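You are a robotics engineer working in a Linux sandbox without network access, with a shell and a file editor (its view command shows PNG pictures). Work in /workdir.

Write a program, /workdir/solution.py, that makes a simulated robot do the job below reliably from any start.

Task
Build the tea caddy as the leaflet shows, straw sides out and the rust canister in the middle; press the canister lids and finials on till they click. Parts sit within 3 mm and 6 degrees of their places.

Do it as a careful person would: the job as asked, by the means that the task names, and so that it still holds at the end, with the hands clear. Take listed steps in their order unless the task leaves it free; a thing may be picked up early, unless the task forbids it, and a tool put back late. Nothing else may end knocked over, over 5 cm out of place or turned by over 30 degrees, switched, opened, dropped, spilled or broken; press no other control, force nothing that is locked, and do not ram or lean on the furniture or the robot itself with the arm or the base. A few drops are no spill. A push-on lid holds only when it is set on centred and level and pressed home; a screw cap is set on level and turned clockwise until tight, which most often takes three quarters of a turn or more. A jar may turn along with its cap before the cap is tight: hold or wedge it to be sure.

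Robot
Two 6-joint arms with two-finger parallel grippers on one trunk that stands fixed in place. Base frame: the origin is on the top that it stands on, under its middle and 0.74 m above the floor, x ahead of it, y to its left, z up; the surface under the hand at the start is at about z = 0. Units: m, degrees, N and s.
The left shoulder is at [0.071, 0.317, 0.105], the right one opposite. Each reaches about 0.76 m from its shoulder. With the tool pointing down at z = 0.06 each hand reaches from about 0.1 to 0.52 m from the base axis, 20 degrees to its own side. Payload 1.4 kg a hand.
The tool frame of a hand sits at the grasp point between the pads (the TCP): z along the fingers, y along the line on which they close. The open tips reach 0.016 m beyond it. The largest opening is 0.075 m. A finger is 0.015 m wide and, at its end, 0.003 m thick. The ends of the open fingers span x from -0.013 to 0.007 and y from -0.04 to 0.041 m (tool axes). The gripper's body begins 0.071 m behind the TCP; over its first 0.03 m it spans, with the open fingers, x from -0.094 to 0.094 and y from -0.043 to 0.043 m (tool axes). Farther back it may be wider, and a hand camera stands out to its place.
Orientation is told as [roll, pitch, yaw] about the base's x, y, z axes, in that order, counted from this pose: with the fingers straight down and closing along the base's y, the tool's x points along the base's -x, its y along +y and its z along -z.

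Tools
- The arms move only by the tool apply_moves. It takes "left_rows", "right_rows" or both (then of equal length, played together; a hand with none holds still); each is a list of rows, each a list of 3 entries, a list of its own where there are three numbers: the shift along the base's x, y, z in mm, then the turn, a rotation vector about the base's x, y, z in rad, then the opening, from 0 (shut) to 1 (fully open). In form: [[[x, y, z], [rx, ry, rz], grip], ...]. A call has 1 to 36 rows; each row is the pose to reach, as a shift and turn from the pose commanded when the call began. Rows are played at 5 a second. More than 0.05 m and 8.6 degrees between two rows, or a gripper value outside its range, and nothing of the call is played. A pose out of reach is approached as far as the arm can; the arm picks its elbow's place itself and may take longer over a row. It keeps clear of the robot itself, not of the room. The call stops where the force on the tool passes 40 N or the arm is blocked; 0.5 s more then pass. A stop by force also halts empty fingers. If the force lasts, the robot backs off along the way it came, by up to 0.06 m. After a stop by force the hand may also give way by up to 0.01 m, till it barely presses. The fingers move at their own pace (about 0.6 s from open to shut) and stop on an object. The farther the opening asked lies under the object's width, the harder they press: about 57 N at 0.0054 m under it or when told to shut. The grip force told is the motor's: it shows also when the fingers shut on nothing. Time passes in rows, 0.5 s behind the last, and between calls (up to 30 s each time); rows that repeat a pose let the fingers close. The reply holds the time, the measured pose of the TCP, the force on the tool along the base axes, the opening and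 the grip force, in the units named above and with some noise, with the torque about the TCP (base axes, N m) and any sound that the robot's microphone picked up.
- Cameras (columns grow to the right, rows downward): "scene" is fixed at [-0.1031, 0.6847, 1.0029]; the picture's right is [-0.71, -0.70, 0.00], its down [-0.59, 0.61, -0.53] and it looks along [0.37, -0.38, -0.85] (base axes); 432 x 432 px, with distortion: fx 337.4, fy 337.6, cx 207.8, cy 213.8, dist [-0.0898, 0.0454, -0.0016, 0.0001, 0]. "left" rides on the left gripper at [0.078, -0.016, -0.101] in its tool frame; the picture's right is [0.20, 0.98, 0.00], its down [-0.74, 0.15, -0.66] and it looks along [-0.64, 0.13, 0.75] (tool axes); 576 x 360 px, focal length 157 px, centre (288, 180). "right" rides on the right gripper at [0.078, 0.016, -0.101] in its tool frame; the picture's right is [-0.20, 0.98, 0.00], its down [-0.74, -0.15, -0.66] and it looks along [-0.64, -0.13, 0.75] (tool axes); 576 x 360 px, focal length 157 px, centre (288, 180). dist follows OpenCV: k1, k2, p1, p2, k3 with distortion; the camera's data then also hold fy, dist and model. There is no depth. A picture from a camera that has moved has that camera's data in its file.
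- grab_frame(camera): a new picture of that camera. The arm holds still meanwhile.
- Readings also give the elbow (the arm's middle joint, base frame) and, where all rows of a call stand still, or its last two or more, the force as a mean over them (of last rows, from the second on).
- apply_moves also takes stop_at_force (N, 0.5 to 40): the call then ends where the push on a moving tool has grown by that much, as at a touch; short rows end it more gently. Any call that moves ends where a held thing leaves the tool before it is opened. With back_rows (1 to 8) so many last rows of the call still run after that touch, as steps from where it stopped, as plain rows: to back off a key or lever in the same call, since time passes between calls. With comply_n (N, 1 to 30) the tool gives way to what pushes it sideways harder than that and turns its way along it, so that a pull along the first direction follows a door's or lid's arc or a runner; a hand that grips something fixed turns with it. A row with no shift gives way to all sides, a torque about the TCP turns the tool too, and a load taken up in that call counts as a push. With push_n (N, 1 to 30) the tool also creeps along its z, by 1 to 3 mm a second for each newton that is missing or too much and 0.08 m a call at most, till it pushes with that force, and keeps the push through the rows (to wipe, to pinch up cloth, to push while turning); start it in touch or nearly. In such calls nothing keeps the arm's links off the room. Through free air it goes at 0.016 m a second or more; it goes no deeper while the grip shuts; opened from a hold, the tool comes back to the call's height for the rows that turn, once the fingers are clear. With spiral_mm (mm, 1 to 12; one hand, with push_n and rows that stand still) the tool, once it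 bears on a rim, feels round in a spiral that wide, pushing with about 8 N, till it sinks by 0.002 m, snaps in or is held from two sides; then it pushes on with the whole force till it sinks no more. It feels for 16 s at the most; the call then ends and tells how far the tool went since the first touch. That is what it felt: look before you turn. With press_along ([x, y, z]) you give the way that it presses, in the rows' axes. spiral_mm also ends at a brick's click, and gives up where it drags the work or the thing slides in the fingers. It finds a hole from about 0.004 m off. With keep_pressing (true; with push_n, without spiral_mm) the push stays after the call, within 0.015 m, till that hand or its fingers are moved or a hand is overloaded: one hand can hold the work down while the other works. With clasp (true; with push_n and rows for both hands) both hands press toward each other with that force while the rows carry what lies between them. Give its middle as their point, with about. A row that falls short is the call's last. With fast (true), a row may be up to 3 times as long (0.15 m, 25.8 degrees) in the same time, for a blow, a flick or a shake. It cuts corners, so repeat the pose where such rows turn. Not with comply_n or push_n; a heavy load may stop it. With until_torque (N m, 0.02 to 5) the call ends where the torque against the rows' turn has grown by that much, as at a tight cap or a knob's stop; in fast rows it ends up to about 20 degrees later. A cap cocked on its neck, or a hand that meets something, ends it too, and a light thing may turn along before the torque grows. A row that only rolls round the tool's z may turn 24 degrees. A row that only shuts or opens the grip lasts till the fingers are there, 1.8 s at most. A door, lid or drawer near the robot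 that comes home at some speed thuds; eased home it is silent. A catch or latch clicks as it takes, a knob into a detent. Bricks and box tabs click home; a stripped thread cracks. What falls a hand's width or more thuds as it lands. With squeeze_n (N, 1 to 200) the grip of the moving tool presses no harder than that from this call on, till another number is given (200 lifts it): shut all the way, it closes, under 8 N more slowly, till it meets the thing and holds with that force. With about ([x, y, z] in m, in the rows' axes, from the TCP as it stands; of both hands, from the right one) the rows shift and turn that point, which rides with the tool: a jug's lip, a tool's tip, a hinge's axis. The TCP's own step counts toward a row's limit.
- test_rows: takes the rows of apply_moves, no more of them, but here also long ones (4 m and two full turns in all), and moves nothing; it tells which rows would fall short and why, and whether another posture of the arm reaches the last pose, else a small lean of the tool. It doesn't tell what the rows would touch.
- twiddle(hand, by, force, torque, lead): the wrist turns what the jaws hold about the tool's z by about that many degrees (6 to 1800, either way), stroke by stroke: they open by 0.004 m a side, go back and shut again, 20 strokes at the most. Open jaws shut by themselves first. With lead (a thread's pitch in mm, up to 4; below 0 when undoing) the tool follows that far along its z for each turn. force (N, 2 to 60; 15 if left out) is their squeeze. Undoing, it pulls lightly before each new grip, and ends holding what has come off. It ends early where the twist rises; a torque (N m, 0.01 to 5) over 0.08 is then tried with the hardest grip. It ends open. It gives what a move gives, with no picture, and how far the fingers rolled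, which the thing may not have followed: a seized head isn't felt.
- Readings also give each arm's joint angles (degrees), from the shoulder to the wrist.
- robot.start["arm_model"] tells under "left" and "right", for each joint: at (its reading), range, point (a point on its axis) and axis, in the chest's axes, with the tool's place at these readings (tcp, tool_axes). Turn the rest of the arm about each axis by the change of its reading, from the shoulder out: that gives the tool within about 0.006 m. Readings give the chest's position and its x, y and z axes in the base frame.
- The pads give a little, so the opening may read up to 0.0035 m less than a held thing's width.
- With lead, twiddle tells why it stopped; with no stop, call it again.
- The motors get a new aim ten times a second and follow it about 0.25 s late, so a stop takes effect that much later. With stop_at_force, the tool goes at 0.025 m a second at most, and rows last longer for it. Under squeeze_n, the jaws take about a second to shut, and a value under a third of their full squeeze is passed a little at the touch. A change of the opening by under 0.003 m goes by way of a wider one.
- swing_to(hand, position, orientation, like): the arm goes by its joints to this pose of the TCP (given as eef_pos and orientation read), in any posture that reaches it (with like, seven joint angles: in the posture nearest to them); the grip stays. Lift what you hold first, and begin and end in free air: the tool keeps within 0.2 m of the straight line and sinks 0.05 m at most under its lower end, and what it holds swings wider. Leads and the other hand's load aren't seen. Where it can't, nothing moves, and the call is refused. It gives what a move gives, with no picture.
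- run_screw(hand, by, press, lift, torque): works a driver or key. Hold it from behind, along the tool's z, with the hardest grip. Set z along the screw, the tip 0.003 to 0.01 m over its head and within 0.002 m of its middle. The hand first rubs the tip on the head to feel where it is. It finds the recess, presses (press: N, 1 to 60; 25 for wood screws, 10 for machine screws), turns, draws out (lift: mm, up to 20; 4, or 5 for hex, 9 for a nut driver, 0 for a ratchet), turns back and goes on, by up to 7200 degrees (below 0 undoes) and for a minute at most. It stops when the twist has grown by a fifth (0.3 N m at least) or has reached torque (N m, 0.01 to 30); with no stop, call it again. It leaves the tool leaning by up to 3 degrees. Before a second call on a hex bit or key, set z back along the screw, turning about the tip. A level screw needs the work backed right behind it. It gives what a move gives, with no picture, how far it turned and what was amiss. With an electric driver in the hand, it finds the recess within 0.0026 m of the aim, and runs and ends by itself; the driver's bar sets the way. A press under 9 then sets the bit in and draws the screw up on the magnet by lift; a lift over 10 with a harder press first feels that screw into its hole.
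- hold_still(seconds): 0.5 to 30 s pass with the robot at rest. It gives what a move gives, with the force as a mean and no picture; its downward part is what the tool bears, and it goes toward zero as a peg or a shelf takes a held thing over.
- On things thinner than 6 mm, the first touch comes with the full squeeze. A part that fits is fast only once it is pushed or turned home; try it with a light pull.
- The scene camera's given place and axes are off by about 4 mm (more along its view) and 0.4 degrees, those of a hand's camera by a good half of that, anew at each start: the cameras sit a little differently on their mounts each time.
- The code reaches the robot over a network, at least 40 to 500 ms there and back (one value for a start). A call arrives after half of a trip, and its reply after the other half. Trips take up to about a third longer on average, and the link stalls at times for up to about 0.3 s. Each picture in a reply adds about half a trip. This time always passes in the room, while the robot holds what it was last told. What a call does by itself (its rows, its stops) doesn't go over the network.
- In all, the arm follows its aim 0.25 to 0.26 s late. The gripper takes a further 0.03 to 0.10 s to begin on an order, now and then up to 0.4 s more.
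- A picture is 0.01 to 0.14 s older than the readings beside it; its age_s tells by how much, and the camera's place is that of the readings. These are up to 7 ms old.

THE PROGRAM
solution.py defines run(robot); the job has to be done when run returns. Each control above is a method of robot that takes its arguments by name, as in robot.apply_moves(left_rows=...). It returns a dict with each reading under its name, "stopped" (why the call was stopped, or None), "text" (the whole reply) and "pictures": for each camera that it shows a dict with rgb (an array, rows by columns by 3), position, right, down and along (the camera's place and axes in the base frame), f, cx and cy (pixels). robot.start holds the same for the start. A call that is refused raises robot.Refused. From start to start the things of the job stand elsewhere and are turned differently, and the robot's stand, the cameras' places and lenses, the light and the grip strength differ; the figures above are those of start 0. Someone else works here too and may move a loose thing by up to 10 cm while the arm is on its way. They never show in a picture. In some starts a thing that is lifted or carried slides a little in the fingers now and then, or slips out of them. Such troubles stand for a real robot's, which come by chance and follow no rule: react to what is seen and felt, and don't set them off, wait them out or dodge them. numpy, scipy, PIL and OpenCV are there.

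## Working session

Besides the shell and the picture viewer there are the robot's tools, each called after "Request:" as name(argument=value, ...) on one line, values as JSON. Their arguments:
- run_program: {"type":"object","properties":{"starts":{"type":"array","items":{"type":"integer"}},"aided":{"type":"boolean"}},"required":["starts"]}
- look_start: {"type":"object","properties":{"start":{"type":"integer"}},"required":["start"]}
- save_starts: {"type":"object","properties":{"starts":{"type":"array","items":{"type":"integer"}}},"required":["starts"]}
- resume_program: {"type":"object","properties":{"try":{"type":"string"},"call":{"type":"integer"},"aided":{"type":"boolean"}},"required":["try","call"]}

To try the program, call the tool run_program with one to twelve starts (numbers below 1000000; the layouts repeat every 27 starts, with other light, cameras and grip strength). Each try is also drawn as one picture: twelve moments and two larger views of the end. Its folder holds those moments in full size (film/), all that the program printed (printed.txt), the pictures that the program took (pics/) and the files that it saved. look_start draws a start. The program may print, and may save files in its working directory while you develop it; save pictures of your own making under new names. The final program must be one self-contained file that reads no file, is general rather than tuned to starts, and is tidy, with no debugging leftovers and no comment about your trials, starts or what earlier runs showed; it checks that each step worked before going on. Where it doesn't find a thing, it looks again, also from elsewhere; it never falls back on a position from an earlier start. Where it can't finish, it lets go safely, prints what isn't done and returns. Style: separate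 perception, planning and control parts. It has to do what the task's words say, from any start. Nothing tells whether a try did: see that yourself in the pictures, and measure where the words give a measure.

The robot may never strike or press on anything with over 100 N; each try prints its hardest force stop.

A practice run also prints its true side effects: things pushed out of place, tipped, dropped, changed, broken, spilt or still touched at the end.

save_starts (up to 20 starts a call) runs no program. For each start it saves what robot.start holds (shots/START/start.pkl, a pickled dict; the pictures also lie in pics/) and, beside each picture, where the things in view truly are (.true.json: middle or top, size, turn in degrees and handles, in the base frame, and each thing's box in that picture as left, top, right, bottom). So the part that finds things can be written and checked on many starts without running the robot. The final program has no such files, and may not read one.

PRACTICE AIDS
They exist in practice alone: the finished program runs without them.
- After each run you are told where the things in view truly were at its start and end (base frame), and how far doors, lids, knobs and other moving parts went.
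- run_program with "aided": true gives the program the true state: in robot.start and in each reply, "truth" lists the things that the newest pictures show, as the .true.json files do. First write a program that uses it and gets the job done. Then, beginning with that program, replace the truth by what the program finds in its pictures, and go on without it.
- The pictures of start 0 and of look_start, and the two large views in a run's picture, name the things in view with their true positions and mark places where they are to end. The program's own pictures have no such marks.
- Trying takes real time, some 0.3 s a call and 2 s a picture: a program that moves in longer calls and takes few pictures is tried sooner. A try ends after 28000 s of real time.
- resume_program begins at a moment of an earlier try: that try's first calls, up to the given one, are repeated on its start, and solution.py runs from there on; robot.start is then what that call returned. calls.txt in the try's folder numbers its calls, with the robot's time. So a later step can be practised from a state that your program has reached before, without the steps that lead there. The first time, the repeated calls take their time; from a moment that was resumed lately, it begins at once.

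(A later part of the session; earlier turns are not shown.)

```bash
cd /workdir; cat src/e_scene.py
```

```text
# =============================================================================
# Perception: where everything is, as one Kalman filter over the things and the arms' errors
# =============================================================================

def spreads(level, height, tilt, yaw):
    """Standard deviations of a pose, given in mm and degrees."""
    return np.array([level * MM, level * MM, height * MM, tilt * DEG, tilt * DEG, yaw * DEG])


def in_grip(forward, across, downward, pivoting, twisting):
    """Standard deviations of a held thing's pose in its hand's `hanging` axes; it pivots about the line between the pads."""
    return np.array([forward * MM, across * MM, downward * MM, twisting * DEG, pivoting * DEG, twisting * DEG])


class Thing:
    """A shape with a place: on the table, on another thing or in a hand."""

    def __init__(self, kind=None, local=np.eye(4), parent=None):
        self.kind, self.shape, self.local, self.parent = kind, kind and kind.shape, local, parent
        self.slot, self.seen, self.showing, self.quality, self.width = None, None, 0, 0.0, 0.0

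    @property
    def pose(self):
        return self.parent.pose @ self.local if self.parent else self.local

    @property
    def held(self):
        return isinstance(self.parent, Hand)

    @property
    def root(self):
        """The thing at the bottom of the pile that this one is part of."""
        return self.parent.root if isinstance(self.parent, Thing) else self

    def sway(self, count):
        """How the filter's errors move this thing, told about the origin."""
        slopes = self.parent.sway(count) if self.parent else np.zeros((6, count))
        if self.slot:
            slopes[:, self.slot] += in_axes(self.pose)
        return slopes

    def correct(self, step):
        self.local = self.local @ stepped(step)


class Hand:
    """Where a hand truly is: its reading, put right for the joints' offsets, sag and play and for the base's lean."""
    OFFSET, SAG, PLAY, BASE, STRAY = (slice(6 * i, 6 * i + 6) for i in range(5))
    MASSES = 1.3, 1.0, 0.45, 0.4, 0.7
    STRAY_SPREAD = spreads(0.6, 0.6, 0.13, 0.15)

    def __init__(self, start, side):
        self.side, self.chain, self.slot, self.grey = side, Chain(start, side), None, np.full(3, 1 / 3)
        self.values = np.zeros(30)
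        self.values[self.SAG] = np.array([0, 0.04, 0.06, 0.27, 0.55, 0.3]) * DEG
        self.values[self.PLAY] = np.array([-0.1, 0, 0, 0, -0.02, -0.04]) * DEG
        self.spread = np.r_[np.array([1, 1.2, 1.2, 2.5, 2.5, 2.5]) * DEG, np.array([0.01, 0.03, 0.06, 0.15, 0.3, 0.4]) * DEG,
                            np.full(6, 0.05 * DEG), spreads(4, 3, 0.8, 0.3), self.STRAY_SPREAD]
        self.reading, self.gripper = (self.chain.rest, np.zeros(6), OPEN), Thing(parent=self)
        self.take(self.read(start))
        shot = start["pictures"][side]
        lens = frame(Rotation.from_matrix(np.transpose([shot["right"], shot["down"], shot["along"]])).as_matrix(),
                     shot["position"])
        self.camera = Thing(None, inverse(self.told) @ lens, self)
        self.nominal = self.values.copy(), self.camera.local

    def forget(self):
        """Goes back to the robot's own model."""
        self.values, self.camera.local = self.nominal[0].copy(), self.nominal[1]
        self.correct(0)

    def read(self, reply):
        """The joint angles, the side of its play that each joint lies on, and the opening."""
        turned = Rotation.from_euler("xyz", reply[self.side + "_orientation"], degrees=True).as_matrix()
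        angles = self.chain.solve(frame(turned @ FINGERS_DOWN, reply[self.side + "_eef_pos"]))[0][0]
        sides = np.clip(self.reading[1] + (angles - self.reading[0]) / (0.2 * DEG), -1, 1)
        return angles, sides, reply[self.side + "_gripper_width"]

    def take(self, reading):
        self.reading = reading
        self.angles, self.sides, self.width = reading
        self.gripper.shape = gripper(self.width / MM)
        self.told, self.load = self.chain.forward(self.angles)[0][0], self.loads(self.angles)[0]
        self.correct(0)

    def loads(self, angles):
        """The torque of gravity on each joint."""
        tools, points, axes = self.chain.forward(angles)
        centres = np.concatenate([(points[:, 1:5] + points[:, 2:6]) / 2, (tools @ (0.008, 0, -0.09, 1))[:, None, :3]], 1)
        moments = np.cross(centres[:, None] - points[:, :, None], np.outer(self.MASSES, (0, 0, -9.8)))
        return (np.einsum("njmk,njk->njm", moments, axes) * np.triu(np.ones((6, 5)), -1)).sum(2)

    def bias(self, load):
        return self.values[self.OFFSET] + self.values[self.SAG] * load + self.values[self.PLAY] * self.sides

    def angles_for(self, poses):
        """The readings at which the hand truly has these poses, and how far they keep from the joints' ends."""
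        poses = np.reshape(poses, (-1, 4, 4)).copy()
        poses[:, :3, :3] = turn(-self.values[self.STRAY][3:]) @ poses[:, :3, :3]
        poses[:, :3, 3] -= self.values[self.STRAY][:3]
        angles, margin = self.chain.solve(inverse(self.base) @ poses)
        angles = angles - self.bias(self.loads(angles))
        return angles, np.minimum(margin, self.chain.slack(angles))

    def poses_at(self, angles):
        """The true poses of the tool and places of the joints at these readings."""
        angles = np.atleast_2d(angles)
        tools, points, _ = self.chain.forward(angles + self.bias(self.loads(angles)))
        tools = self.base @ tools
        tools[:, :3, 3] += self.values[self.STRAY][:3]
        return tools, apply(self.base, points)

    def correct(self, step):
        self.values = self.values + step
        self.base = nudged(upright(*self.chain.foot), self.values[self.BASE]) @ upright(*-self.chain.foot)
        tool, points, axes = (a[0] for a in self.chain.forward(self.angles + self.bias(self.load)))
        self.pose = nudged(self.base @ tool, self.values[self.STRAY])
        points, axes = apply(self.base, points), axes @ self.base[:3, :3].T
        screws = np.vstack([np.cross(points, axes).T, axes.T])
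        self.slopes = np.hstack([screws, screws * self.load, screws * self.sides,
                                 pivot(np.r_[self.chain.foot, 0]), pivot(self.pose[:3, 3])])

    @property
    def hanging(self):
        """Axes between the pads, with y along their line and z as near to downward as may be."""
        across = self.pose[:3, 1]
        forward = unit(np.cross(across, (0, 0, -1)))
        return frame(np.transpose([forward, across, np.cross(forward, across)]), apply(self.pose, (0, 0, 0.006)))

    def sway(self, count):
        slopes = np.zeros((6, count))
        slopes[:, self.slot] = self.slopes
        return slopes


def agreement(things):
    """How much of these things the last picture showed where it was expected, less how much it did not."""
    return sum(thing.showing * (1 if thing.seen else -1) for thing in things if thing.seen is not None)


class Scene:
    def __init__(self, start):
        self.doubt, self.members, self.things, self.walls = np.zeros((0, 0)), [], [], []
        self.hands = {side: Hand(start, side) for side in ("left", "right")}
        self.distrust_hands()

    def distrust_hands(self):
        for hand in self.hands.values():
            self.restart(hand, np.diag(hand.spread ** 2))
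            self.restart(hand.camera, np.diag(spreads(2, 2, 0.3, 0.3) ** 2))

    def restart(self, member, doubt):
        """Forgets what is known of a member's error, and gives it this covariance."""
        if member.slot is None:
            member.slot = slice(len(self.doubt), len(self.doubt) + len(doubt))
            self.doubt = np.pad(self.doubt, (0, len(doubt)))
            self.members.append(member)
        self.doubt[member.slot], self.doubt[:, member.slot] = 0, 0
        self.doubt[member.slot, member.slot] = doubt

    def put(self, thing, pose, spread, parent=None, axes=None):
        """Takes the thing to be at this pose, with these deviations along the given axes, and to ride on parent."""
        thing.parent, thing.local = parent, inverse(parent.pose) @ pose if parent else pose
        self.restart(thing, covariance(pose, spread, axes))
        if thing not in self.things:
            self.things.append(thing)
        return thing

    def loosen(self, thing, spread, axes=None):
        """Allows for the thing having shifted by about this much."""
        self.doubt[thing.slot, thing.slot] += covariance(thing.pose, spread, axes)

    def follow(self, hand, reading):
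        """Takes a hand's new reading. The error that its model leaves fades as the joints turn."""
        moved = size(reading[0] - hand.angles)
        kept = np.exp(-(moved + min(20 * moved, 0.03)) / 0.5)
        stray = np.arange(len(self.doubt))[hand.slot][hand.STRAY]
        self.doubt[stray] *= kept
        self.doubt[:, stray] *= kept
        self.doubt[stray, stray] += (1 - kept ** 2) * hand.STRAY_SPREAD ** 2
        hand.values[hand.STRAY] *= kept
        hand.take(reading)

    def riding_on(self, root):
        return [thing for thing in self.things if thing.root is root]

    def missed(self, root):
        """Whether most of what the last picture should have shown of a pile was not there."""
        return agreement(self.riding_on(root)) < 0

    def bodies(self, picture):
        return self.things + [picture.hand.gripper]

    def outline(self, picture, thing):
        bodies = self.bodies(picture)
        return Outline(picture, picture.hand.camera.pose, [(b.pose, b.shape) for b in bodies], bodies.index(thing))

    def observe(self, picture, things=None):
        """Fits things to a picture, the largest first, and notes in each thing's `seen` whether it was there."""
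        self.follow(picture.hand, picture.reading)
        lens = inverse(picture.hand.camera.pose)
        spots = {thing: apply(lens @ thing.pose, thing.shape.centre) for thing in things or self.things
                 if thing.kind is not LEAFLETS}
        for thing in sorted(spots, key=lambda t: -t.shape.radius / size(spots[t])):
            large = thing.shape.radius / size(spots[thing]) * picture.focal
            thing.seen = self.fit(picture, thing) if large > 4 and picture.shows(spots[thing], -large) else None
        picture.agreement = agreement(spots)
        self.locate(picture)

    def review(self, pictures, things=None):
        """Fits things to earlier pictures."""
        readings = {hand: hand.reading for hand in self.hands.values()}
        for picture in pictures:
            if things is None:
                self.observe(picture, [picture.hand.gripper])
            self.observe(picture, things)
        for picture in pictures:
            self.locate(picture)
        for hand, reading in readings.items():
            self.follow(hand, reading)

    def locate(self, picture):
        """Notes in a picture where its camera and its own gripper were."""
        self.follow(picture.hand, picture.reading)
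        picture.camera = picture.hand.camera.pose
        picture.own = [(body.pose, body.shape) for body in self.bodies(picture) if body.parent is picture.hand]

    def retry(self, picture, thing, loose, spread, axes=None):
        """Fits a thing that was missed once more, supposing that `loose` has shifted. Only a plainly better fit counts."""
        doubt, quality = self.doubt.copy(), thing.quality
        self.loosen(loose, spread, axes)
        if self.fit(picture, thing, max(0.5 * thing.kind.clarity, quality + 0.12)):
            thing.seen = True
        else:
            self.doubt, thing.quality = doubt, quality
        return thing.seen

    def fit(self, picture, thing, least=0.38):
        """Whether the thing is about where it is thought to be; None if too little of it is in view."""
        camera, count = picture.hand.camera, len(self.doubt)
        outline, view = self.outline(picture, thing), inverse(camera.pose) @ thing.pose
        thing.showing = outline.bold.sum()
        if thing.showing < 8:
            return None
        slopes = np.linalg.solve(in_axes(thing.pose), thing.sway(count) - camera.sway(count))
        linked = self.doubt @ slopes.T
        doubt = slopes @ linked + 1e-12 * np.eye(6)
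        step, blur = np.zeros(6), outline.blur(view, doubt)
        if blur > 2.5:
            step = grope([(outline, view)], doubt, blur)[0]
            bodies, shift = self.bodies(picture), thing.pose @ stepped(step) @ inverse(thing.pose)
            placed = [(shift @ body.pose if body is thing or not (body.held or thing.held) else body.pose, body.shape)
                      for body in bodies]
            outline = Outline(picture, camera.pose, placed, bodies.index(thing))
            if outline.bold.sum() < 8:
                return None
        reaches = np.minimum((4, 3, 2, 1.5), max(1.5, 1 + 2.5 * blur))
        step, information, share = outline.fit(view, doubt, step, reaches, 1.0 if thing.held else 0.2)
        pull, contrast = np.linalg.solve(doubt, step), outline.contrast((view @ stepped(step))[None], 2)[0]
        thing.quality = (share + contrast) / 2
        thing.last = dict(share=share, contrast=contrast, chi=step @ pull, blur=blur, n=int(outline.bold.sum()))
        if share < 0.45 or thing.quality < least or step @ pull > 40 or (blur > 2.5 and contrast < 0.3):
            return False
        self.doubt -= linked @ np.linalg.solve(information @ doubt + np.eye(6), information @ linked.T)
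        self.doubt = (self.doubt + self.doubt.T) / 2
        errors = linked @ pull
        for member in self.members:
            member.correct(errors[member.slot])
        return True
```

```bash
cd /workdir; cat src/f_find.py src/g_room.py
```

```text
# =============================================================================
# Perception: finding things whose place is not known
# =============================================================================

class Search:
    """Looks for shapes in pictures, leaving out the pixels that known things account for."""

    def __init__(self, pictures, known=(), low=(-0.05, -0.45), high=(0.85, 0.9)):
        self.low, self.span = np.array(low), np.subtract(high, low)
        self.placed, self.views, self.doubtful = [], [], []
        for picture in pictures:
            grid = np.stack(np.meshgrid(*(np.arange(0.5, n, 2) for n in picture.extent)), -1)
            rays = picture.rays(grid).reshape(-1, 3) @ picture.camera[:3, :3].T
            self.views.append((picture, rays, (picture.image.sum(-1) > 43).astype(np.float32)))
            self.mask(self.views[-1], picture.own)
        self.account_for([(thing.pose, thing.shape) for thing in known])

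    @staticmethod
    def mask(view, placed):
        picture, rays, free = view
        hidden = (cast(picture.camera[:3, 3], rays, placed)[3] >= 0).reshape(picture.extent[::-1] // 2).astype(np.uint8)
        hidden = cv2.resize(hidden, tuple(picture.extent), interpolation=cv2.INTER_NEAREST)
        free[cv2.dilate(hidden, np.ones((3, 3))) > 0] = 0

    def account_for(self, placed):
        self.placed += placed
        for view in self.views:
            self.mask(view, placed)

    def plan(self, images, height, cell):
        """What the pictures agree on in a level plane, seen from above."""
        total, weight, cells = 0, 0, np.ceil(self.span / cell).astype(int)
        x, y = np.meshgrid(*(low + cell * np.arange(n, dtype=np.float32) for low, n in zip(self.low, cells)))
        plane = np.array([[cell, 0, self.low[0]], [0, cell, self.low[1]], [0, 0, height], [0, 0, 1]])
        for (picture, _, free), image in zip(self.views, images):
            lens = np.array([[picture.focal, 0, picture.middle[0]], [0, picture.focal, picture.middle[1]], [0, 0, 1]])
            warped = cv2.warpPerspective(np.dstack([image * free, free]), lens @ inverse(picture.camera)[:3] @ plane,
                                         tuple(cells), flags=cv2.INTER_LINEAR | cv2.WARP_INVERSE_MAP)
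            offsets = [np.float32(c - eye) for c, eye in zip((x, y, height), picture.camera[:3, 3])]
            ahead = sum(offset * float(axis) for offset, axis in zip(offsets, picture.camera[:3, 2]))
            near = (ahead > 0.02) * 0.09 / np.maximum(sum(offset ** 2 for offset in offsets), 0.04)
            total, weight = total + near * warped[..., 0], weight + near * warped[..., 1]
        return (total / (weight + 0.1)).astype(np.float32)

    def guesses(self, shape, rest, count, floor=0.0):
        """The poses where the shape's cross-sections best match what is seen, with their scores."""
        cell = max(0.0025, shape.radius / 40)
        images = [picture.likeness(rest.stuffs or {solid.stuff for solid in shape.solids}) for picture, _, _ in self.views]
        plans = [self.plan(images, floor + level, cell) for level in rest.levels]
        reach = int((shape.radius + size(apply(rest.pose, shape.centre)[:2])) / cell + 5)
        grid = np.stack(np.meshgrid(*[np.arange(-reach, reach + 1) * cell] * 2), -1)
        scores = np.zeros((len(rest.yaws), *plans[0].shape), np.float32)
        for score, yaw in zip(scores, rest.yaws):
            for level, plan in zip(rest.levels, plans):
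                local = apply(inverse(upright(yaw=yaw) @ rest.pose), np.dstack([grid, np.full(grid.shape[:2], level)]))
                distance = np.min([solid.distance(local) for solid in shape.solids], 0) / cell
                inside, around = distance < 0.45, (distance > 1.6) & (distance < 4.4)
                kernel = (inside / inside.sum() - around / around.sum()) / len(plans)
                score += cv2.filter2D(plan, -1, kernel.astype(np.float32), borderType=cv2.BORDER_CONSTANT)
        best, yaws, found = scores.max(0), scores.argmax(0), []
        while len(found) < count and best.max() > 0.1:
            row, column = np.unravel_index(best.argmax(), best.shape)
            place = self.low + cell * np.array([column, row])
            found.append((float(best.max()), upright(*place, floor, rest.yaws[yaws[row, column]]) @ rest.pose))
            cv2.circle(best, (int(column), int(row)), int(np.clip(0.6 * shape.radius, 0.012, 0.04) / cell), 0, -1)
        return found

    def test(self, shape, pose, spread):
        """Settles a guess on the nearest pictures. Gives how well its edges show there, and the better pose."""
        sights = []
        for picture, _, _ in sorted(self.views, key=lambda view: size(view[0].camera[:3, 3] - pose[:3, 3])):
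            view = inverse(picture.camera) @ pose
            spot = apply(view, shape.centre)
            if len(sights) < 5 and picture.shows(spot, -0.9 * shape.radius / size(spot) * picture.focal):
                outline = Outline(picture, picture.camera, [(pose, shape)] + self.placed + picture.own, 0)
                sights += [(outline, view)] if outline.bold.sum() >= 8 else []
        if len(sights) < min(2, len(self.views)):
            return 0.0, pose
        doubt = covariance(pose, spread)
        step, score = grope(sights, doubt, max(outline.blur(view, doubt) for outline, view in sights), 300)
        return score, pose @ stepped(step)

    def candidates(self, kind, rests, count, floor=0.0):
        """Tested guesses for a kind of thing, as (score, kind, pose)."""
        found, radius = [], kind.shape.radius
        for rest in rests:
            twist = min(np.diff(rest.yaws)[0] / DEG, 0.4 / radius) if len(rest.yaws) > 1 else 0.1
            for _, guess in self.guesses(kind.shape, rest, count, floor):
                score, pose = self.test(kind.shape, guess, spreads(radius / MM / 25 + 2.5, 0.5, 0.3, twist))
                found.append((score, kind, pose))
        return found

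    def share_out(self, wanted):
        """Finds the wanted kinds (one entry for each thing), which compete for what is seen. Gives (kind, pose) pairs."""
        wanted, found = list(wanted), []
        for least, fallen, spare in ((0.62, False, 3), (0.55, True, 5), (0.42, True, 10)):
            tested = [candidate for kind in dict.fromkeys(wanted) for candidate in
                      self.candidates(kind, kind.rests if fallen else kind.rests[:1], wanted.count(kind) + spare)]
            self.tested = tested
            self.doubtful = []
            for score, kind, pose in sorted(tested, key=lambda candidate: -candidate[0]):
                if kind in wanted and not overlaps(pose, kind.shape, self.placed):
                    if score < least * kind.clarity:
                        self.doubtful.append(pose[:2, 3])
                        continue
                    wanted.remove(kind)
                    found.append((kind, pose))
                    self.scores = getattr(self, "scores", []) + [score]
                    self.account_for([(pose, kind.shape)])
        return found


def piled(root, pile):
    """A kind for a thing with others riding on it. Whoever moved it is taken to have turned it by less than a right angle."""
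    yaws = yaw_of(root.pose) / DEG + np.arange(-80, 81, 5)
    shape = as_one([(inverse(root.pose) @ thing.pose, thing.shape) for thing in pile])
    rests = [Rest([15], yaws)] + [Rest([63], yaws, stuffs={PAPER})] * (root.kind is RACKS)
    return Kind(root.kind.name, shape, rests[::-1], clarity=0.7)


def share_seen(pictures, things, thing, part, stuff):
    """What share of the part of a thing that should be of one stuff has the hue of another."""
    points, found = apply(thing.pose, thing.shape.balls[:, :3]), []
    for picture in pictures:
        eye, spots = picture.camera[:3, 3], apply(inverse(picture.camera), points)
        _, stuffs, _, owner = cast(eye, unit(points - eye), [(other.pose, other.shape) for other in things] + picture.own)
        chosen = picture.shows(spots) & (stuffs == part) & (owner == things.index(thing))
        tints = sample(picture.tint, picture.project(spots))[chosen, :2]
        found += list(tints @ unit(TINTS[stuff, :2]) > 0.94 * np.hypot(np.linalg.norm(tints, axis=1), 0.04))
    return sum(found) / (len(found) + 20)


def room_around(pose, shape, placed):
    """The least distance between a shape and others."""
    points, least = apply(pose, shape.balls[:, :3]), 1.0
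    for other_pose, other in placed:
        if size(apply(pose, shape.centre) - apply(other_pose, other.centre)) < shape.radius + other.radius + 0.06:
            local = apply(inverse(other_pose), points)
            least = min(least, *((solid.distance(local) - shape.balls[:, 3]).min() for solid in other.hull))
    return least


def overlaps(pose, shape, placed):
    return room_around(pose, shape, placed) < -8 * MM


def wall_beyond(pictures, start):
    """Follows the table along the x axis of a pose to where it turns dark. Gives the pose there, or None."""
    steps = np.arange(0, 0.6, 0.005)
    points, total, count = apply(start, [[(x, y, 0) for y in np.linspace(-0.1, 0.1, 9)] for x in steps]), 0, 0
    for picture in pictures:
        spots = apply(inverse(picture.camera), points)
        rays = unit(points - picture.camera[:3, 3]).reshape(-1, 3)
        free = picture.shows(spots) & (cast(picture.camera[:3, 3], rays, picture.own)[3] < 0).reshape(len(steps), -1)
        total, count = total + (free * sample(picture.image, picture.project(spots)).mean(-1)).sum(1), count + free.sum(1)
    light = total / np.maximum(count, 1)
    lit = np.flatnonzero(light > 0.6 * np.percentile(light, 90))
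    if len(lit) and (count[lit[-1]:] > 0).sum() > 8:
        return start @ upright(steps[lit[-1]])
    return None


# =============================================================================
# Planning: keeping clear of things on the way
# =============================================================================

def hand_balls(side, width):
    """Balls (x, y, z, radius) in the tool's axes that fill the hand, opened to this width, and its camera."""
    half, balls = width / MM / 2, []
    levels, *columns = np.transpose(FINGER)
    for z in (14.8, 12, 8, 4, 0, -5, -10, -16, -23, -30, -38, -46, -55):
        back, front, thick = (np.interp(z, levels, column) for column in columns)
        radius, count = thick / 2, min(6, 1 + int(np.ceil((front - back - thick) / max(thick, 4))))
        balls += [(x, way * (half + radius), z, radius + max(0, -z / 25))
                  for x in np.linspace(back + radius, front - radius, count) for way in (1, -1)]
    span = max(30, half + 12)
    balls += [(x, y, -78, 22) for x in (-80, -56, -32, -8) for y in np.linspace(-span, span, 4)]
    lens = -1 if side == "left" else 1
    balls += [(-44, 0, -115, 38), (-44, 0, -160, 42), (87, 18 * lens, -111, 21), (55, 12 * lens, -124, 18), (20, 0, -128, 20)]
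    return np.array(balls) * MM


def body_of(hand):
    """An arm as (pose, shape) pairs, for the other arm to keep clear of."""
    joints = hand.poses_at(hand.angles)[1][0]
    spots = np.vstack([np.linspace(joints[i], joints[i + 1], 4) for i in (1, 2)])
    return [(hand.pose, OTHER_HAND)] + [(upright(*spot), LINK) for spot in spots]


class Room:
    """What one arm has to keep clear of, as things stand now."""
    MARGIN = 0.015

    def __init__(self, scene, hand, width, load=None, without=(), extra=()):
        self.hand, self.balls = hand, hand_balls(hand.side, width)
        self.tips = (self.balls[:, 2] > -0.012).sum()
        if load:
            cargo = load.shape.balls
            self.balls = np.vstack([self.balls, np.c_[apply(load.local, cargo[:, :3]), cargo[:, 3]]])
        self.placed = [(thing.pose, thing.shape) for thing in scene.things if thing is not load and thing not in without]
        self.placed += [(np.eye(4), MAST), *scene.walls, *extra] + [(upright(*h.chain.foot), FOOT) for h in scene.hands.values()]

    def clearance(self, angles):
        """The least distance of the arm from anything, for each set of joint angles; far is told as 0.03."""
        tools, joints = self.hand.poses_at(angles)
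        links = [joints[:, a] + share * (joints[:, b] - joints[:, a])
                 for a, b, shares in ((1, 2, (0.5, 0.75)), (2, 3, (0, 0.25, 0.5, 0.75, 1)), (3, 4, (1,))) for share in shares]
        points = np.concatenate([self.balls[:, :3] @ tools[:, :3, :3].transpose(0, 2, 1) + tools[:, None, :3, 3],
                                 np.stack(links, 1)], 1).reshape(-1, 3)
        radii = np.tile(np.r_[self.balls[:, 3], np.full(len(links), 0.04)], len(tools))
        leeway = np.tile(0.006 * (np.arange(len(radii) // len(tools)) < self.tips), len(tools))
        least = np.minimum(points[:, 2] - radii + leeway, 0.03)
        for pose, shape in self.placed:
            offsets = points - apply(pose, shape.centre)
            close = np.flatnonzero(np.einsum("ij,ij->i", offsets, offsets) < (shape.radius + radii + 0.03) ** 2)
            local = apply(inverse(pose), points[close])
            for solid in shape.hull if len(close) else ():
                least[close] = np.minimum(least[close], solid.distance(local) - radii[close])
        return least.reshape(len(tools), -1).min(1)

    def lofted(self, angles, height):
        """The posture with the tool raised to this height, leant outward and drawn in no more than it has to be."""
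        pose = self.hand.poses_at(angles)[0][0]
        if pose[2, 3] >= height:
            return angles
        out = np.r_[unit(pose[:2, 3] - self.hand.chain.foot), 0]
        ways = sorted(itertools.product(range(0, 65, 5), range(0, 200, 20)), key=lambda way: way[0] + way[1] / 2)
        poses = [nudged(pose, np.r_[-out * inward * MM, np.cross(out, (0, 0, lean * DEG))]) for lean, inward in ways]
        postures, margins = self.hand.angles_for(raised(np.array(poses), height - pose[2, 3]))
        enough = min(2 * DEG, self.hand.chain.slack(angles) - 0.5 * DEG)
        return postures[np.argmax(margins > enough)] if margins.max() > enough else angles

    def shortfall(self, corners):
        """By how much a way through these postures comes too close to things; near its ends less room is asked."""
        path = joined(self.hand, corners, 0.012, 4 * DEG)
        room, places = self.clearance(path), self.hand.poses_at(path)[0][:, :3, 3]
        ends = [np.clip(room[i], worst, 0.004) - 0.001 + 0.2 * np.linalg.norm(places - places[i], axis=1)
                for i, worst in ((0, -1), (-1, -0.003))]
        return (np.minimum(self.MARGIN, np.minimum(*ends)) - room).max()

    def way_to(self, goal):
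        """The postures to pass through on a clear way from where the arm is, or None."""
        start, best = self.hand.angles, (0.008, None)
        heights = (0, 0.11, 0.15, 0.19, 0.24, 0.3)
        ups, downs = ([self.lofted(end, height) for height in heights] for end in (start, goal))
        ways = [[start, ups[i], downs[j], goal] for i, j in
                sorted(itertools.product(range(6), repeat=2), key=lambda pair: sum(pair) + 2 * abs(pair[0] - pair[1]))]
        ways += [[start, ups[i], ups[j], np.r_[ups[j][0], DRAWN_IN, ups[j][5]], np.r_[downs[j][0], DRAWN_IN, downs[j][5]],
                  downs[j], downs[k], goal] for i, j, k in ((3, 3, 3), (1, 3, 1), (0, 0, 0), (1, 4, 3), (3, 4, 1), (2, 5, 2))]
        tried = set()
        for way in ways:
            way = [b for a, b in zip([None] + way, way) if a is None or size(a - b) > 1e-6]
            if np.array(way).tobytes() not in tried:
                tried.add(np.array(way).tobytes())
                best = min(best, (self.shortfall(way), way), key=lambda found: found[0])
                if best[0] <= 0:
                    break
        return best[1]


def viewpoints(room, spot, count, draws):
    """Clear postures from which the camera has a spot in plain view, each from another side."""
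    hand = room.hand
    postures = draws.uniform((-115, -30, 55, 25, 40, -110), (115, 35, 120, 82, 140, 110), (5000, 6)) * DEG
    tools = hand.poses_at(postures)[0]
    eyes = tools[:, :3, :3] @ hand.camera.local[:3, 3] + tools[:, :3, 3]
    aside = np.arccos((unit(spot - eyes) * (tools[:, :3, :3] @ unit(np.array([-0.2, 0, 1])))).sum(1))
    costs = np.linalg.norm(spot - eyes, axis=1) + 0.5 * np.maximum(aside - 15 * DEG, 0) + 0.02 * abs(postures - hand.angles).max(1)
    best = [i for i in np.argsort(costs)[:600] if hand.chain.slack(postures[i]) > 3 * DEG]
    best = np.array(best)[room.clearance(postures[best]) > 0.02]
    chosen = []
    for _ in range(count if len(best) else 0):
        chosen.append(best[costs[best].argmin()])
        costs += np.maximum(0.16 - np.linalg.norm(eyes - eyes[chosen[-1]], axis=1), 0) * 1.5
    return postures[chosen]


DRAWN_IN = np.array([-25, 95, 75, 90]) * DEG


def joined(hand, corners, length, angle):
    """Postures along straight lines between joint angles, so close that the tool moves and turns at most so much."""
    path = [corners[0]]
    for start, end in zip(corners, corners[1:]):
        tools = hand.chain.forward(np.linspace(start, end, 9))[0]
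        shifts = np.linalg.norm(np.diff(tools[:, :3, 3], axis=0), axis=1)
        turns = Rotation.from_matrix(tools[1:, :3, :3] @ tools[:-1, :3, :3].transpose(0, 2, 1)).magnitude()
        count = int(np.ceil(8 * max(shifts.max() / length, turns.max() / angle, 0.01)))
        path += list(np.linspace(start, end, count + 1)[1:])


def straight(start, end, length, angle=3 * DEG):
    """Poses along a straight line, without its start."""
    step = gap(start, end)
    count = int(np.ceil(max(size(step[:3]) / length, size(step[3:]) / angle, 0.01)))
    return np.array([nudged(start, step * (i + 1) / count) for i in range(count)])
```

```bash
cd /workdir; cat src/h_plan.py src/i_arm.py
```

```text
# =============================================================================
# Planning: which hand takes which part, how, and to where
# =============================================================================

class Seat:
    """A place for a part. catches are the heights (mm) above it at which the part may snag on its way down."""

    def __init__(self, kind, local, catches, on=None, clicks=False):
        self.kind, self.local, self.catches, self.on, self.clicks = kind, local, np.array(catches) * MM, on, clicks
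        self.part, self.done = None, False

    @property
    def base(self):
        return self.on and self.on.part

    @property
    def pose(self):
        return self.base.pose @ self.local if self.on else self.local

    @property
    def entry(self):
        """Where the part should be as it meets its first catch, but at the seat's height."""
        return self.pose

    @property
    def hover(self):
        return max(self.catches, default=0.005) + 0.007


class Grooves(Seat):
    """The seat of a panel, which follows the mouths of the grooves in its two posts."""

    def __init__(self, kind, local, on, posts):
        super().__init__(kind, local, [59.5], on)
        self.posts = sorted(posts, key=lambda post: size(post.local[:3, 3] - local[:3, 3]))[:2]

    @property
    def entry(self):
        if not all(post.part for post in self.posts):
            return self.pose
        mouths = np.array([inverse(self.pose) @ post.part.pose @ POSTS.turns @ (0.0105, 0, 0.0595, 1) for post in self.posts])[..., :3]
        mouths = np.where(mouths[..., 2:] > 0.03, mouths, 1)
        a, b = sorted((m[np.linalg.norm(m, axis=1).argmin(), :2] for m in mouths), key=lambda mouth: mouth[0])
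        return self.pose @ upright(*(a + b) / 2, 0, np.arctan2(*(b - a)[::-1]))


def caddy(plinth):
    """The leaflet's steps, each a name and the seats that it fills in any order."""
    def at(x, y, z, yaw=0):
        return upright(x * MM, y * MM, z * MM, yaw * DEG)

    ground = Seat(PLINTHS, np.eye(4), [])
    ground.part = plinth
    rings = [Seat(kind, at(*ring, 17.7), [2.9], ground) for kind, ring in zip(CANISTERS, RINGS)]
    posts = [Seat(POSTS, at(*rod, 17.7), [78.3, 56.3], ground) for rod in RODS]
    sides = [Grooves(PANELS[half], at(x, y, 17.7, yaw), ground, posts)
             for half, x, y, yaw in ((71, 0, -50, 0), (41, 80, 0, 90), (71, 0, 50, 180), (41, -80, 0, 270))]
    collar = Seat(COLLARS, at(0, 0, 77.5), [18.5], ground)
    return [("canisters", [ring]) for ring in rings] + [
        ("canister lids", [Seat(CAPS, at(0, 0, 37.3), [5.2], ring, clicks=True) for ring in rings]),
        ("posts", posts), ("panels", sides), ("collar", [collar]),
        ("finials", [Seat(FINIALS, at(*rod, 87.7), [8.3], ground, clicks=True) for rod in RODS]),
        ("sunburst lid", [Seat(SUNBURSTS, at(0, 0, 3.5), [6.5], collar)])]


class Move:
    """One hand takes a thing where it is so wide, with the tool at `grip` in its axes, and sets it down at the seat."""

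    def __init__(self, cost, side, thing, grip, width, seat):
        self.cost, self.side, self.thing, self.grip, self.width, self.seat = cost, side, thing, grip, width, seat


NO_MOVE = Move(np.inf, None, None, None, 0, None)
DETOUR = 3.0


def withdrawn(tools, height, pose):
    """Poses of the tool raised by this height; from a thing whose pose is on the table, a leaning tool also draws back."""
    tools = raised(tools, height)
    tools[..., :2, 3] -= tools[..., :2, 2] * height * (pose[2, 3] < 0.003)
    return tools


class Options:
    """What it costs each hand to be at a thing in some pose, for each of the thing's turns and grips."""
    RISE, BERTH, GAP = 0.035, 0.007, 0.0035

    def __init__(self, scene, kind, pose, way_out, spare, without, fussy=1.0, held=None):
        grips, widths, extra = (kind.grips, kind.widths, kind.costs) if not held \
            else (inverse(held.local)[None], np.array([held.width]), np.zeros(1))
        meant = pose @ kind.turns[:, None] @ grips
        tools, lean = off_the_table(meant), np.arccos(np.clip(-meant[..., 2, 2], -1, 1))
        fit = (lean < 62 * DEG) & (abs(tools[..., 2, 1]) < 0.3) & (tools[..., 2, 3] < meant[..., 2, 3] + 6 * MM)
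        self.costs = {}
        for hand in [held.parent] if held else scene.hands.values():
            costs = self.costs[hand.side] = np.full(lean.shape, np.inf)
            for width in np.unique(widths[fit.any(0)]):
                chosen, room = fit & (widths == width), Room(scene, hand, width + 2 * spare, without=without)
                costs[chosen] = self.strain(room, [way_out(tools[chosen], share) for share in (0, 0.5, 1)], spare, bool(held))
            costs += fussy * ((lean / (28 * DEG)) ** 2 + extra / 2)

    @staticmethod
    def strain(room, stages, spare, forced):
        """The cost of being near the joints' ends and near things, at the worst of these stages of the tool."""
        stages = [room.hand.angles_for(tools) for tools in stages]
        slack = np.min([margin for _, margin in stages], 0) / DEG
        clear, fine = np.full(len(slack), -np.inf), slack > (-0.7 if forced else 0)
        if fine.any():
            clear[fine] = np.min([room.clearance(angles[fine]) for angles, _ in stages], 0) / MM
        cost = (stages[0][0][:, 5] / (160 * DEG)) ** 2 + np.maximum(0, 2 - slack / 4) + 3 * np.maximum(0, 1.5 - slack)
        cost += np.maximum(0, min(spare / MM, 5) - clear) + 4 * np.maximum(0, 0.5 - clear)
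        return np.where(clear > -4, cost, np.inf)

    @classmethod
    def to_take(cls, scene, thing, pose, without=()):
        return cls(scene, thing.kind, pose, lambda tools, share: withdrawn(tools, share * cls.RISE, pose),
                   cls.BERTH, [thing, *without])

    @classmethod
    def to_set(cls, scene, seat, without=(), held=None):
        return cls(scene, seat.kind, seat.pose, lambda tools, share: raised(tools, share * max(seat.hover, cls.RISE)),
                   cls.GAP, without, 3.5 if seat.on else 1.0, held)

    @property
    def handiest(self):
        return min(self.costs, key=lambda side: self.costs[side].min())

    @property
    def least(self):
        return self.costs[self.handiest].min()


def best_move(thing, taking, seat, setting):
    moves, kind = [], thing.kind
    for side, first in taking.costs.items():
        total = first.min(0) + setting.costs[side].min(0)
        grip = total.argmin()
        moves.append(Move(total[grip], side, thing, kind.turns[first[:, grip].argmin()] @ kind.grips[grip], kind.widths[grip], seat))
    return min(moves, key=cost_of)


def cost_of(move):
    return move.cost


def best_spin(scene, held, seat):
    """How a held thing is best turned at a seat, in the seat's axes; None if its hand cannot put it there."""
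    costs = Options.to_set(scene, seat, [held], held).costs[held.parent.side][:, 0]
    return held.kind.turns[costs.argmin()] if np.isfinite(costs.min()) else None


def free_places(scene, thing, sides):
    """Poses on the open table, among the other things, that suit these hands, the handiest first."""
    others = [(other.pose, other.shape) for other in scene.things if other is not thing]
    others += [(np.eye(4), MAST)] + [(upright(*hand.chain.foot), FOOT) for hand in scene.hands.values()]
    table = cv2.convexHull(np.float32([pose[:2, 3] for pose, _ in others]))
    spots = [spot for spot in itertools.product(np.arange(0.14, 0.7, 0.02), np.arange(-0.5, 0.8, 0.02))
             if cv2.pointPolygonTest(table, spot, False) > 0]
    spots.sort(key=lambda spot: sum(abs(size(spot - scene.hands[side].chain.foot) - 0.28) for side in sides))
    turned = [upright(yaw=yaw * DEG) for yaw in range(0, 360, 30)]
    ways = turned[:1 if thing.kind.round else 12 // min(len(thing.kind.turns), 4)]
    if abs(thing.pose[2, 2]) < 0.5 and len(thing.kind.rests) > 1:
        ways = ways + [way @ thing.kind.rests[1].pose for way in turned]
    for need in (0.045, 0.02):
        used = []
        for spot in spots[:200]:
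            if all(size(np.subtract(spot, other)) > 0.05 for other in used):
                poses = [upright(*spot) @ way for way in ways]
                poses = [pose for pose in poses if room_around(pose, thing.shape, others) > need]
                used += [spot] if poses else []
                yield from poses


def relay(scene, thing, taking, seat, setting):
    """The best move of a thing to a free place, costed together with its way on from there to the seat.

    A thing that lies may be laid down again, to be stood up from there.
    """
    best, standing = NO_MOVE, None
    for pose in itertools.islice(free_places(scene, thing, [taking.handiest, setting.handiest]), 40):
        stop, there = Seat(thing.kind, pose, []), Options.to_take(scene, thing, pose)
        first, onward = best_move(thing, taking, stop, there), best_move(thing, there, seat, setting).cost
        if pose[2, 2] > 0.5 and (not standing or onward < standing[0]):
            standing = onward, stop, there
        elif pose[2, 2] < 0.5 and standing:
            onward = min(onward, best_move(thing, there, *standing[1:]).cost + DETOUR + standing[0])
        first.cost += DETOUR + onward
        best = min(best, first, key=cost_of)
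        if best.cost < taking.least + DETOUR + setting.least + 1.5:
            break
    return best


def unblocking(scene, thing, setting):
    """The best move that takes a loose part out of the way to a thing, costed together with what is then left to do."""
    def distance(other):
        return size(other.pose[:2, 3] - thing.pose[:2, 3])

    loose = [other for other in scene.things if other is not thing and not other.parent and len(other.kind.grips) and distance(other) < 0.25]
    least = Options.to_take(scene, thing, thing.pose, loose).least
    for other in sorted(loose, key=distance, reverse=True):
        rest = [one for one in loose if one is not other]
        loose = rest if Options.to_take(scene, thing, thing.pose, rest).least < least + 3 else loose
    best = NO_MOVE
    for other in loose if np.isfinite(least) else ():
        taking = Options.to_take(scene, other, other.pose)
        for pose in itertools.islice(free_places(scene, other, [taking.handiest]), 10):
            move = best_move(other, taking, Seat(other.kind, pose, []), Options.to_take(scene, other, pose))
            move.cost += (1 + len(loose)) * DETOUR + least + setting.least
            best = min(best, move, key=cost_of)
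    return best


def plan(scene, things, seats, whim, draws):
    """The best move of one of these things to one of these seats, or else a move that makes that easier.

    A whim above 0 shakes the costs, so that a move that has failed is not made again in just the same way.
    """
    takings = {thing: Options.to_take(scene, thing, thing.pose) for thing in things}
    for options in takings.values():
        for costs in options.costs.values():
            costs += whim * (draws.random() + draws.random(costs.shape[1]) + draws.random((len(costs), 1)))
    settings = {seat: Options.to_set(scene, seat, [seat.part]) for seat in seats}
    pairs = [(thing, takings[thing], seat, settings[seat]) for thing in things for seat in seats if thing.kind is seat.kind]
    best = min([NO_MOVE] + [best_move(*pair) for pair in pairs], key=cost_of)
    for thing, taking, seat, setting in sorted(pairs, key=lambda pair: pair[1].least + pair[3].least):
        if taking.least + DETOUR + setting.least + 1 < best.cost:
            best = min(best, relay(scene, thing, taking, seat, setting), key=cost_of)
        if taking.least > 4 * DETOUR and 4 * DETOUR + setting.least < best.cost:
            best = min(best, unblocking(scene, thing, setting), key=cost_of)
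    return best if np.isfinite(best.cost) else None


class Pecks:
    """Chooses where to aim a part (x, y and turn, in its seat's axes), given where it did not go in."""

    def __init__(self, feet):
        draws, reach = np.random.default_rng(0), np.linalg.norm(feet, axis=1).max()
        self.errors = draws.normal(size=(900, 3)) * draws.choice([0.6, 1.0, 1.8], (900, 1)) * (MM, MM, 0.5 * DEG * (reach > 0))
        self.errors[0], self.odds, self.feet = 0, np.ones(900), feet

    def apart(self, aims):
        """How far the worst of the part's feet is from its place, for each aim and each error that there may be."""
        shifts = np.reshape(aims, (-1, 1, 1, 3)) - self.errors[:, None]
        return np.linalg.norm(shifts[..., :2] + shifts[..., 2:] * self.feet[:, 1::-1] * (-1, 1), axis=-1).max(-1)

    def failed(self, landing):
        self.odds *= 1 - 0.9 * np.exp(-(self.apart(landing)[0] / (1.0 * MM)) ** 3)

    def best(self):
        if self.odds.min() == 1:
            return self.errors[0]
        return self.errors[(np.exp(-(self.apart(self.errors[:300]) / (1.1 * MM)) ** 2) @ self.odds).argmax()]


# =============================================================================
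# Control: one arm
# =============================================================================

class Trouble(Exception):
    """A step did not go as planned."""


class Hopeless(Trouble):
    """Trying again will not help."""


class Lost(Trouble):
    def __init__(self, thing):
        super().__init__("the " + thing.kind.name + " is not where it was")
        self.thing = thing


class Arm:
    """Moves one arm to true poses. Its joints are springs with friction, so each is aimed a little beyond its goal."""
    FRICTION = np.array([0.17, 0.28, 0.22, 0.2, 0.2, 0.2]) * DEG
    STIFFNESS = np.array([80, 80, 80, 10, 10, 10])

    def __init__(self, robot, scene, side):
        self.robot, self.scene, self.side, self.hand = robot, scene, side, scene.hands[side]
        self.aim, self.droop, self.idle_droop = self.hand.angles, np.zeros(6), np.zeros(6)
        self.opening, self.load, self.clicked, self.reply = OPEN, None, False, robot.start

    def call(self, control, **arguments):
        """Uses one of the robot's controls, and listens for a click."""
        try:
            reply = control(**arguments)
        except self.robot.Refused as refusal:
            raise Trouble("the robot refused a call: %s" % refusal) from refusal
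        self.clicked |= bool(re.search("^heard.*(snap|click)", reply["text"], re.MULTILINE))
        return reply

    @property
    def force(self):
        return np.array(self.reply[self.side + "_force"])

    def play(self, aims):
        """Commands these joint angles, one to a row. Tells whether all rows were played."""
        aims = list(np.clip(aims, self.hand.chain.low, self.hand.chain.high))
        aims = list(joined(self.hand, [self.aim, aims[0]], 0.04, 8 * DEG)[1:-1]) + aims
        for first in range(0, len(aims), 36):
            start, *poses = self.hand.chain.forward([self.aim, *aims[first:first + 36]])[0]
            rows = [[list(step[:3] / MM), list(step[3:]), self.opening / OPEN] for step in (gap(start, pose) for pose in poses)]
            self.reply = self.call(self.robot.apply_moves, **{self.side + "_rows": rows})
            self.scene.follow(self.hand, self.hand.read(self.reply))
            self.aim, short = aims[first + len(rows) - 1], "out of reach" in self.reply["text"]
            halted = self.reply["stopped"] or (short and abs(self.aim - self.droop - self.hand.angles).max() > 5 * DEG)
            if halted or short:
                trace("halted %s %s" % (self.reply["stopped"], short and self.reply["text"].split("out of reach")[1][:130]))
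                self.aim = self.hand.angles + self.droop
            if self.load and self.hand.width < 0.4 * self.load.width:
                raise Lost(self.let_go())
            if halted:
                return False
        return True

    def let_go(self):
        """Notes that the hand is empty, and gives what it held."""
        thing, self.load, self.droop = self.load, None, self.idle_droop
        return self.scene.put(thing, thing.pose, spreads(0.6, 1, 1, 1.5))

    def trace(self, path, free=True):
        """Takes the joints' readings along a path. In free air, what they miss at the end is allowed for from then on."""
        aims, lag, last = [], np.zeros(6), self.hand.angles
        for angles in path:
            lag, last = np.clip(lag + 1.5 * (angles - last), -self.FRICTION, self.FRICTION), angles
            aims.append(angles + self.droop + lag)
        done = self.play(aims)
        if done and free:
            miss = np.clip(path[-1] - self.hand.angles, -2 * DEG, 2 * DEG)
            self.droop = np.clip(self.droop + 0.8 * miss - 0.55 * np.clip(miss, -0.3 * DEG, 0.3 * DEG), -5 * DEG, 5 * DEG)
        return done

    def room(self, extra=()):
        return Room(self.scene, self.hand, max(self.opening, self.hand.width), self.load, extra=extra)

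    def travel(self, goal, extra=()):
        """Goes to a posture by a way that keeps clear of things."""
        others = [piece for hand in self.scene.hands.values() if hand is not self.hand for piece in body_of(hand)]
        corners = self.room([*others, *extra]).way_to(goal)
        if corners is None:
            raise Trouble("no clear way for the " + self.side + " arm")
        path = [goal][:len(corners) < 2]
        for leg in zip(corners, corners[1:]):
            path += [*joined(self.hand, leg, 0.03, 7 * DEG)[1:], leg[1]]
        if not self.trace(path):
            raise Trouble("the " + self.side + " arm was stopped on its way")

    def reach(self, pose, height=0.0):
        """Travels to a pose, or to the posture at this height above it."""
        self.travel(self.room().lofted(self.hand.angles_for(pose)[0][0], height))

    def rise(self, height):
        """Draws the hand straight up to this height."""
        room = self.room()
        levels = np.arange(height, self.hand.pose[2, 3], -0.02)[::-1]
        if len(levels):
            corners = [self.hand.angles] + [room.lofted(self.hand.angles, level) for level in levels]
            self.trace(joined(self.hand, corners, 0.022, 7 * DEG)[1:])

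    def lift(self, height):
        """Draws the hand straight up by this much, or as far as the arm reaches."""
        path, margins = self.hand.angles_for(straight(self.hand.pose, raised(self.hand.pose, height), 0.008))
        path = path[np.minimum.accumulate(margins) > -1.5 * DEG]
        if len(path):
            self.trace(path)

    def slide(self, pose, step=0.008, free=True):
        """Goes to a pose in a straight line."""
        path, margins = self.hand.angles_for(straight(self.hand.pose, pose, step))
        if margins.min() < -1.5 * DEG:
            raise Trouble("out of the " + self.side + " arm's reach")
        if not self.trace(path, free):
            raise Trouble("the " + self.side + " arm was stopped")

    def settle(self, pose, tolerance, points=((0, 0, 0),), tries=4, free=True):
        """Goes to a pose, and tries again while one of these points of the tool misses its place."""
        for _ in range(tries):
            misses = (apply(pose, points) - apply(self.hand.pose, points)) * (1, 1, 0.4)
            if np.linalg.norm(misses, axis=1).max() < tolerance and size(gap(self.hand.pose, pose)[3:]) < DEG:
                break
            self.slide(pose, 0.004, free)

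    def press(self, force, point, angles=None):
        """Bears straight down at a point with this force, from this posture or the present one."""
        angles = self.hand.angles if angles is None else angles
        torques = np.r_[0, 0, -force, np.cross(point, (0, 0, -force))] @ self.hand.slopes[:, Hand.OFFSET]
        aim = angles + self.droop + torques / self.STIFFNESS
        self.play(np.vstack([joined(self.hand, [self.aim, aim], 0.005, 1.5 * DEG)[1:], aim]))

    def grip(self, opening):
        self.opening = float(np.clip(opening, 0, OPEN))
        self.play([self.aim])

    def look(self):
        picture = Picture(self.call(self.robot.grab_frame, camera=self.side)["pictures"][self.side], self.hand)
        self.hand.grey = picture.grey
        return picture
```

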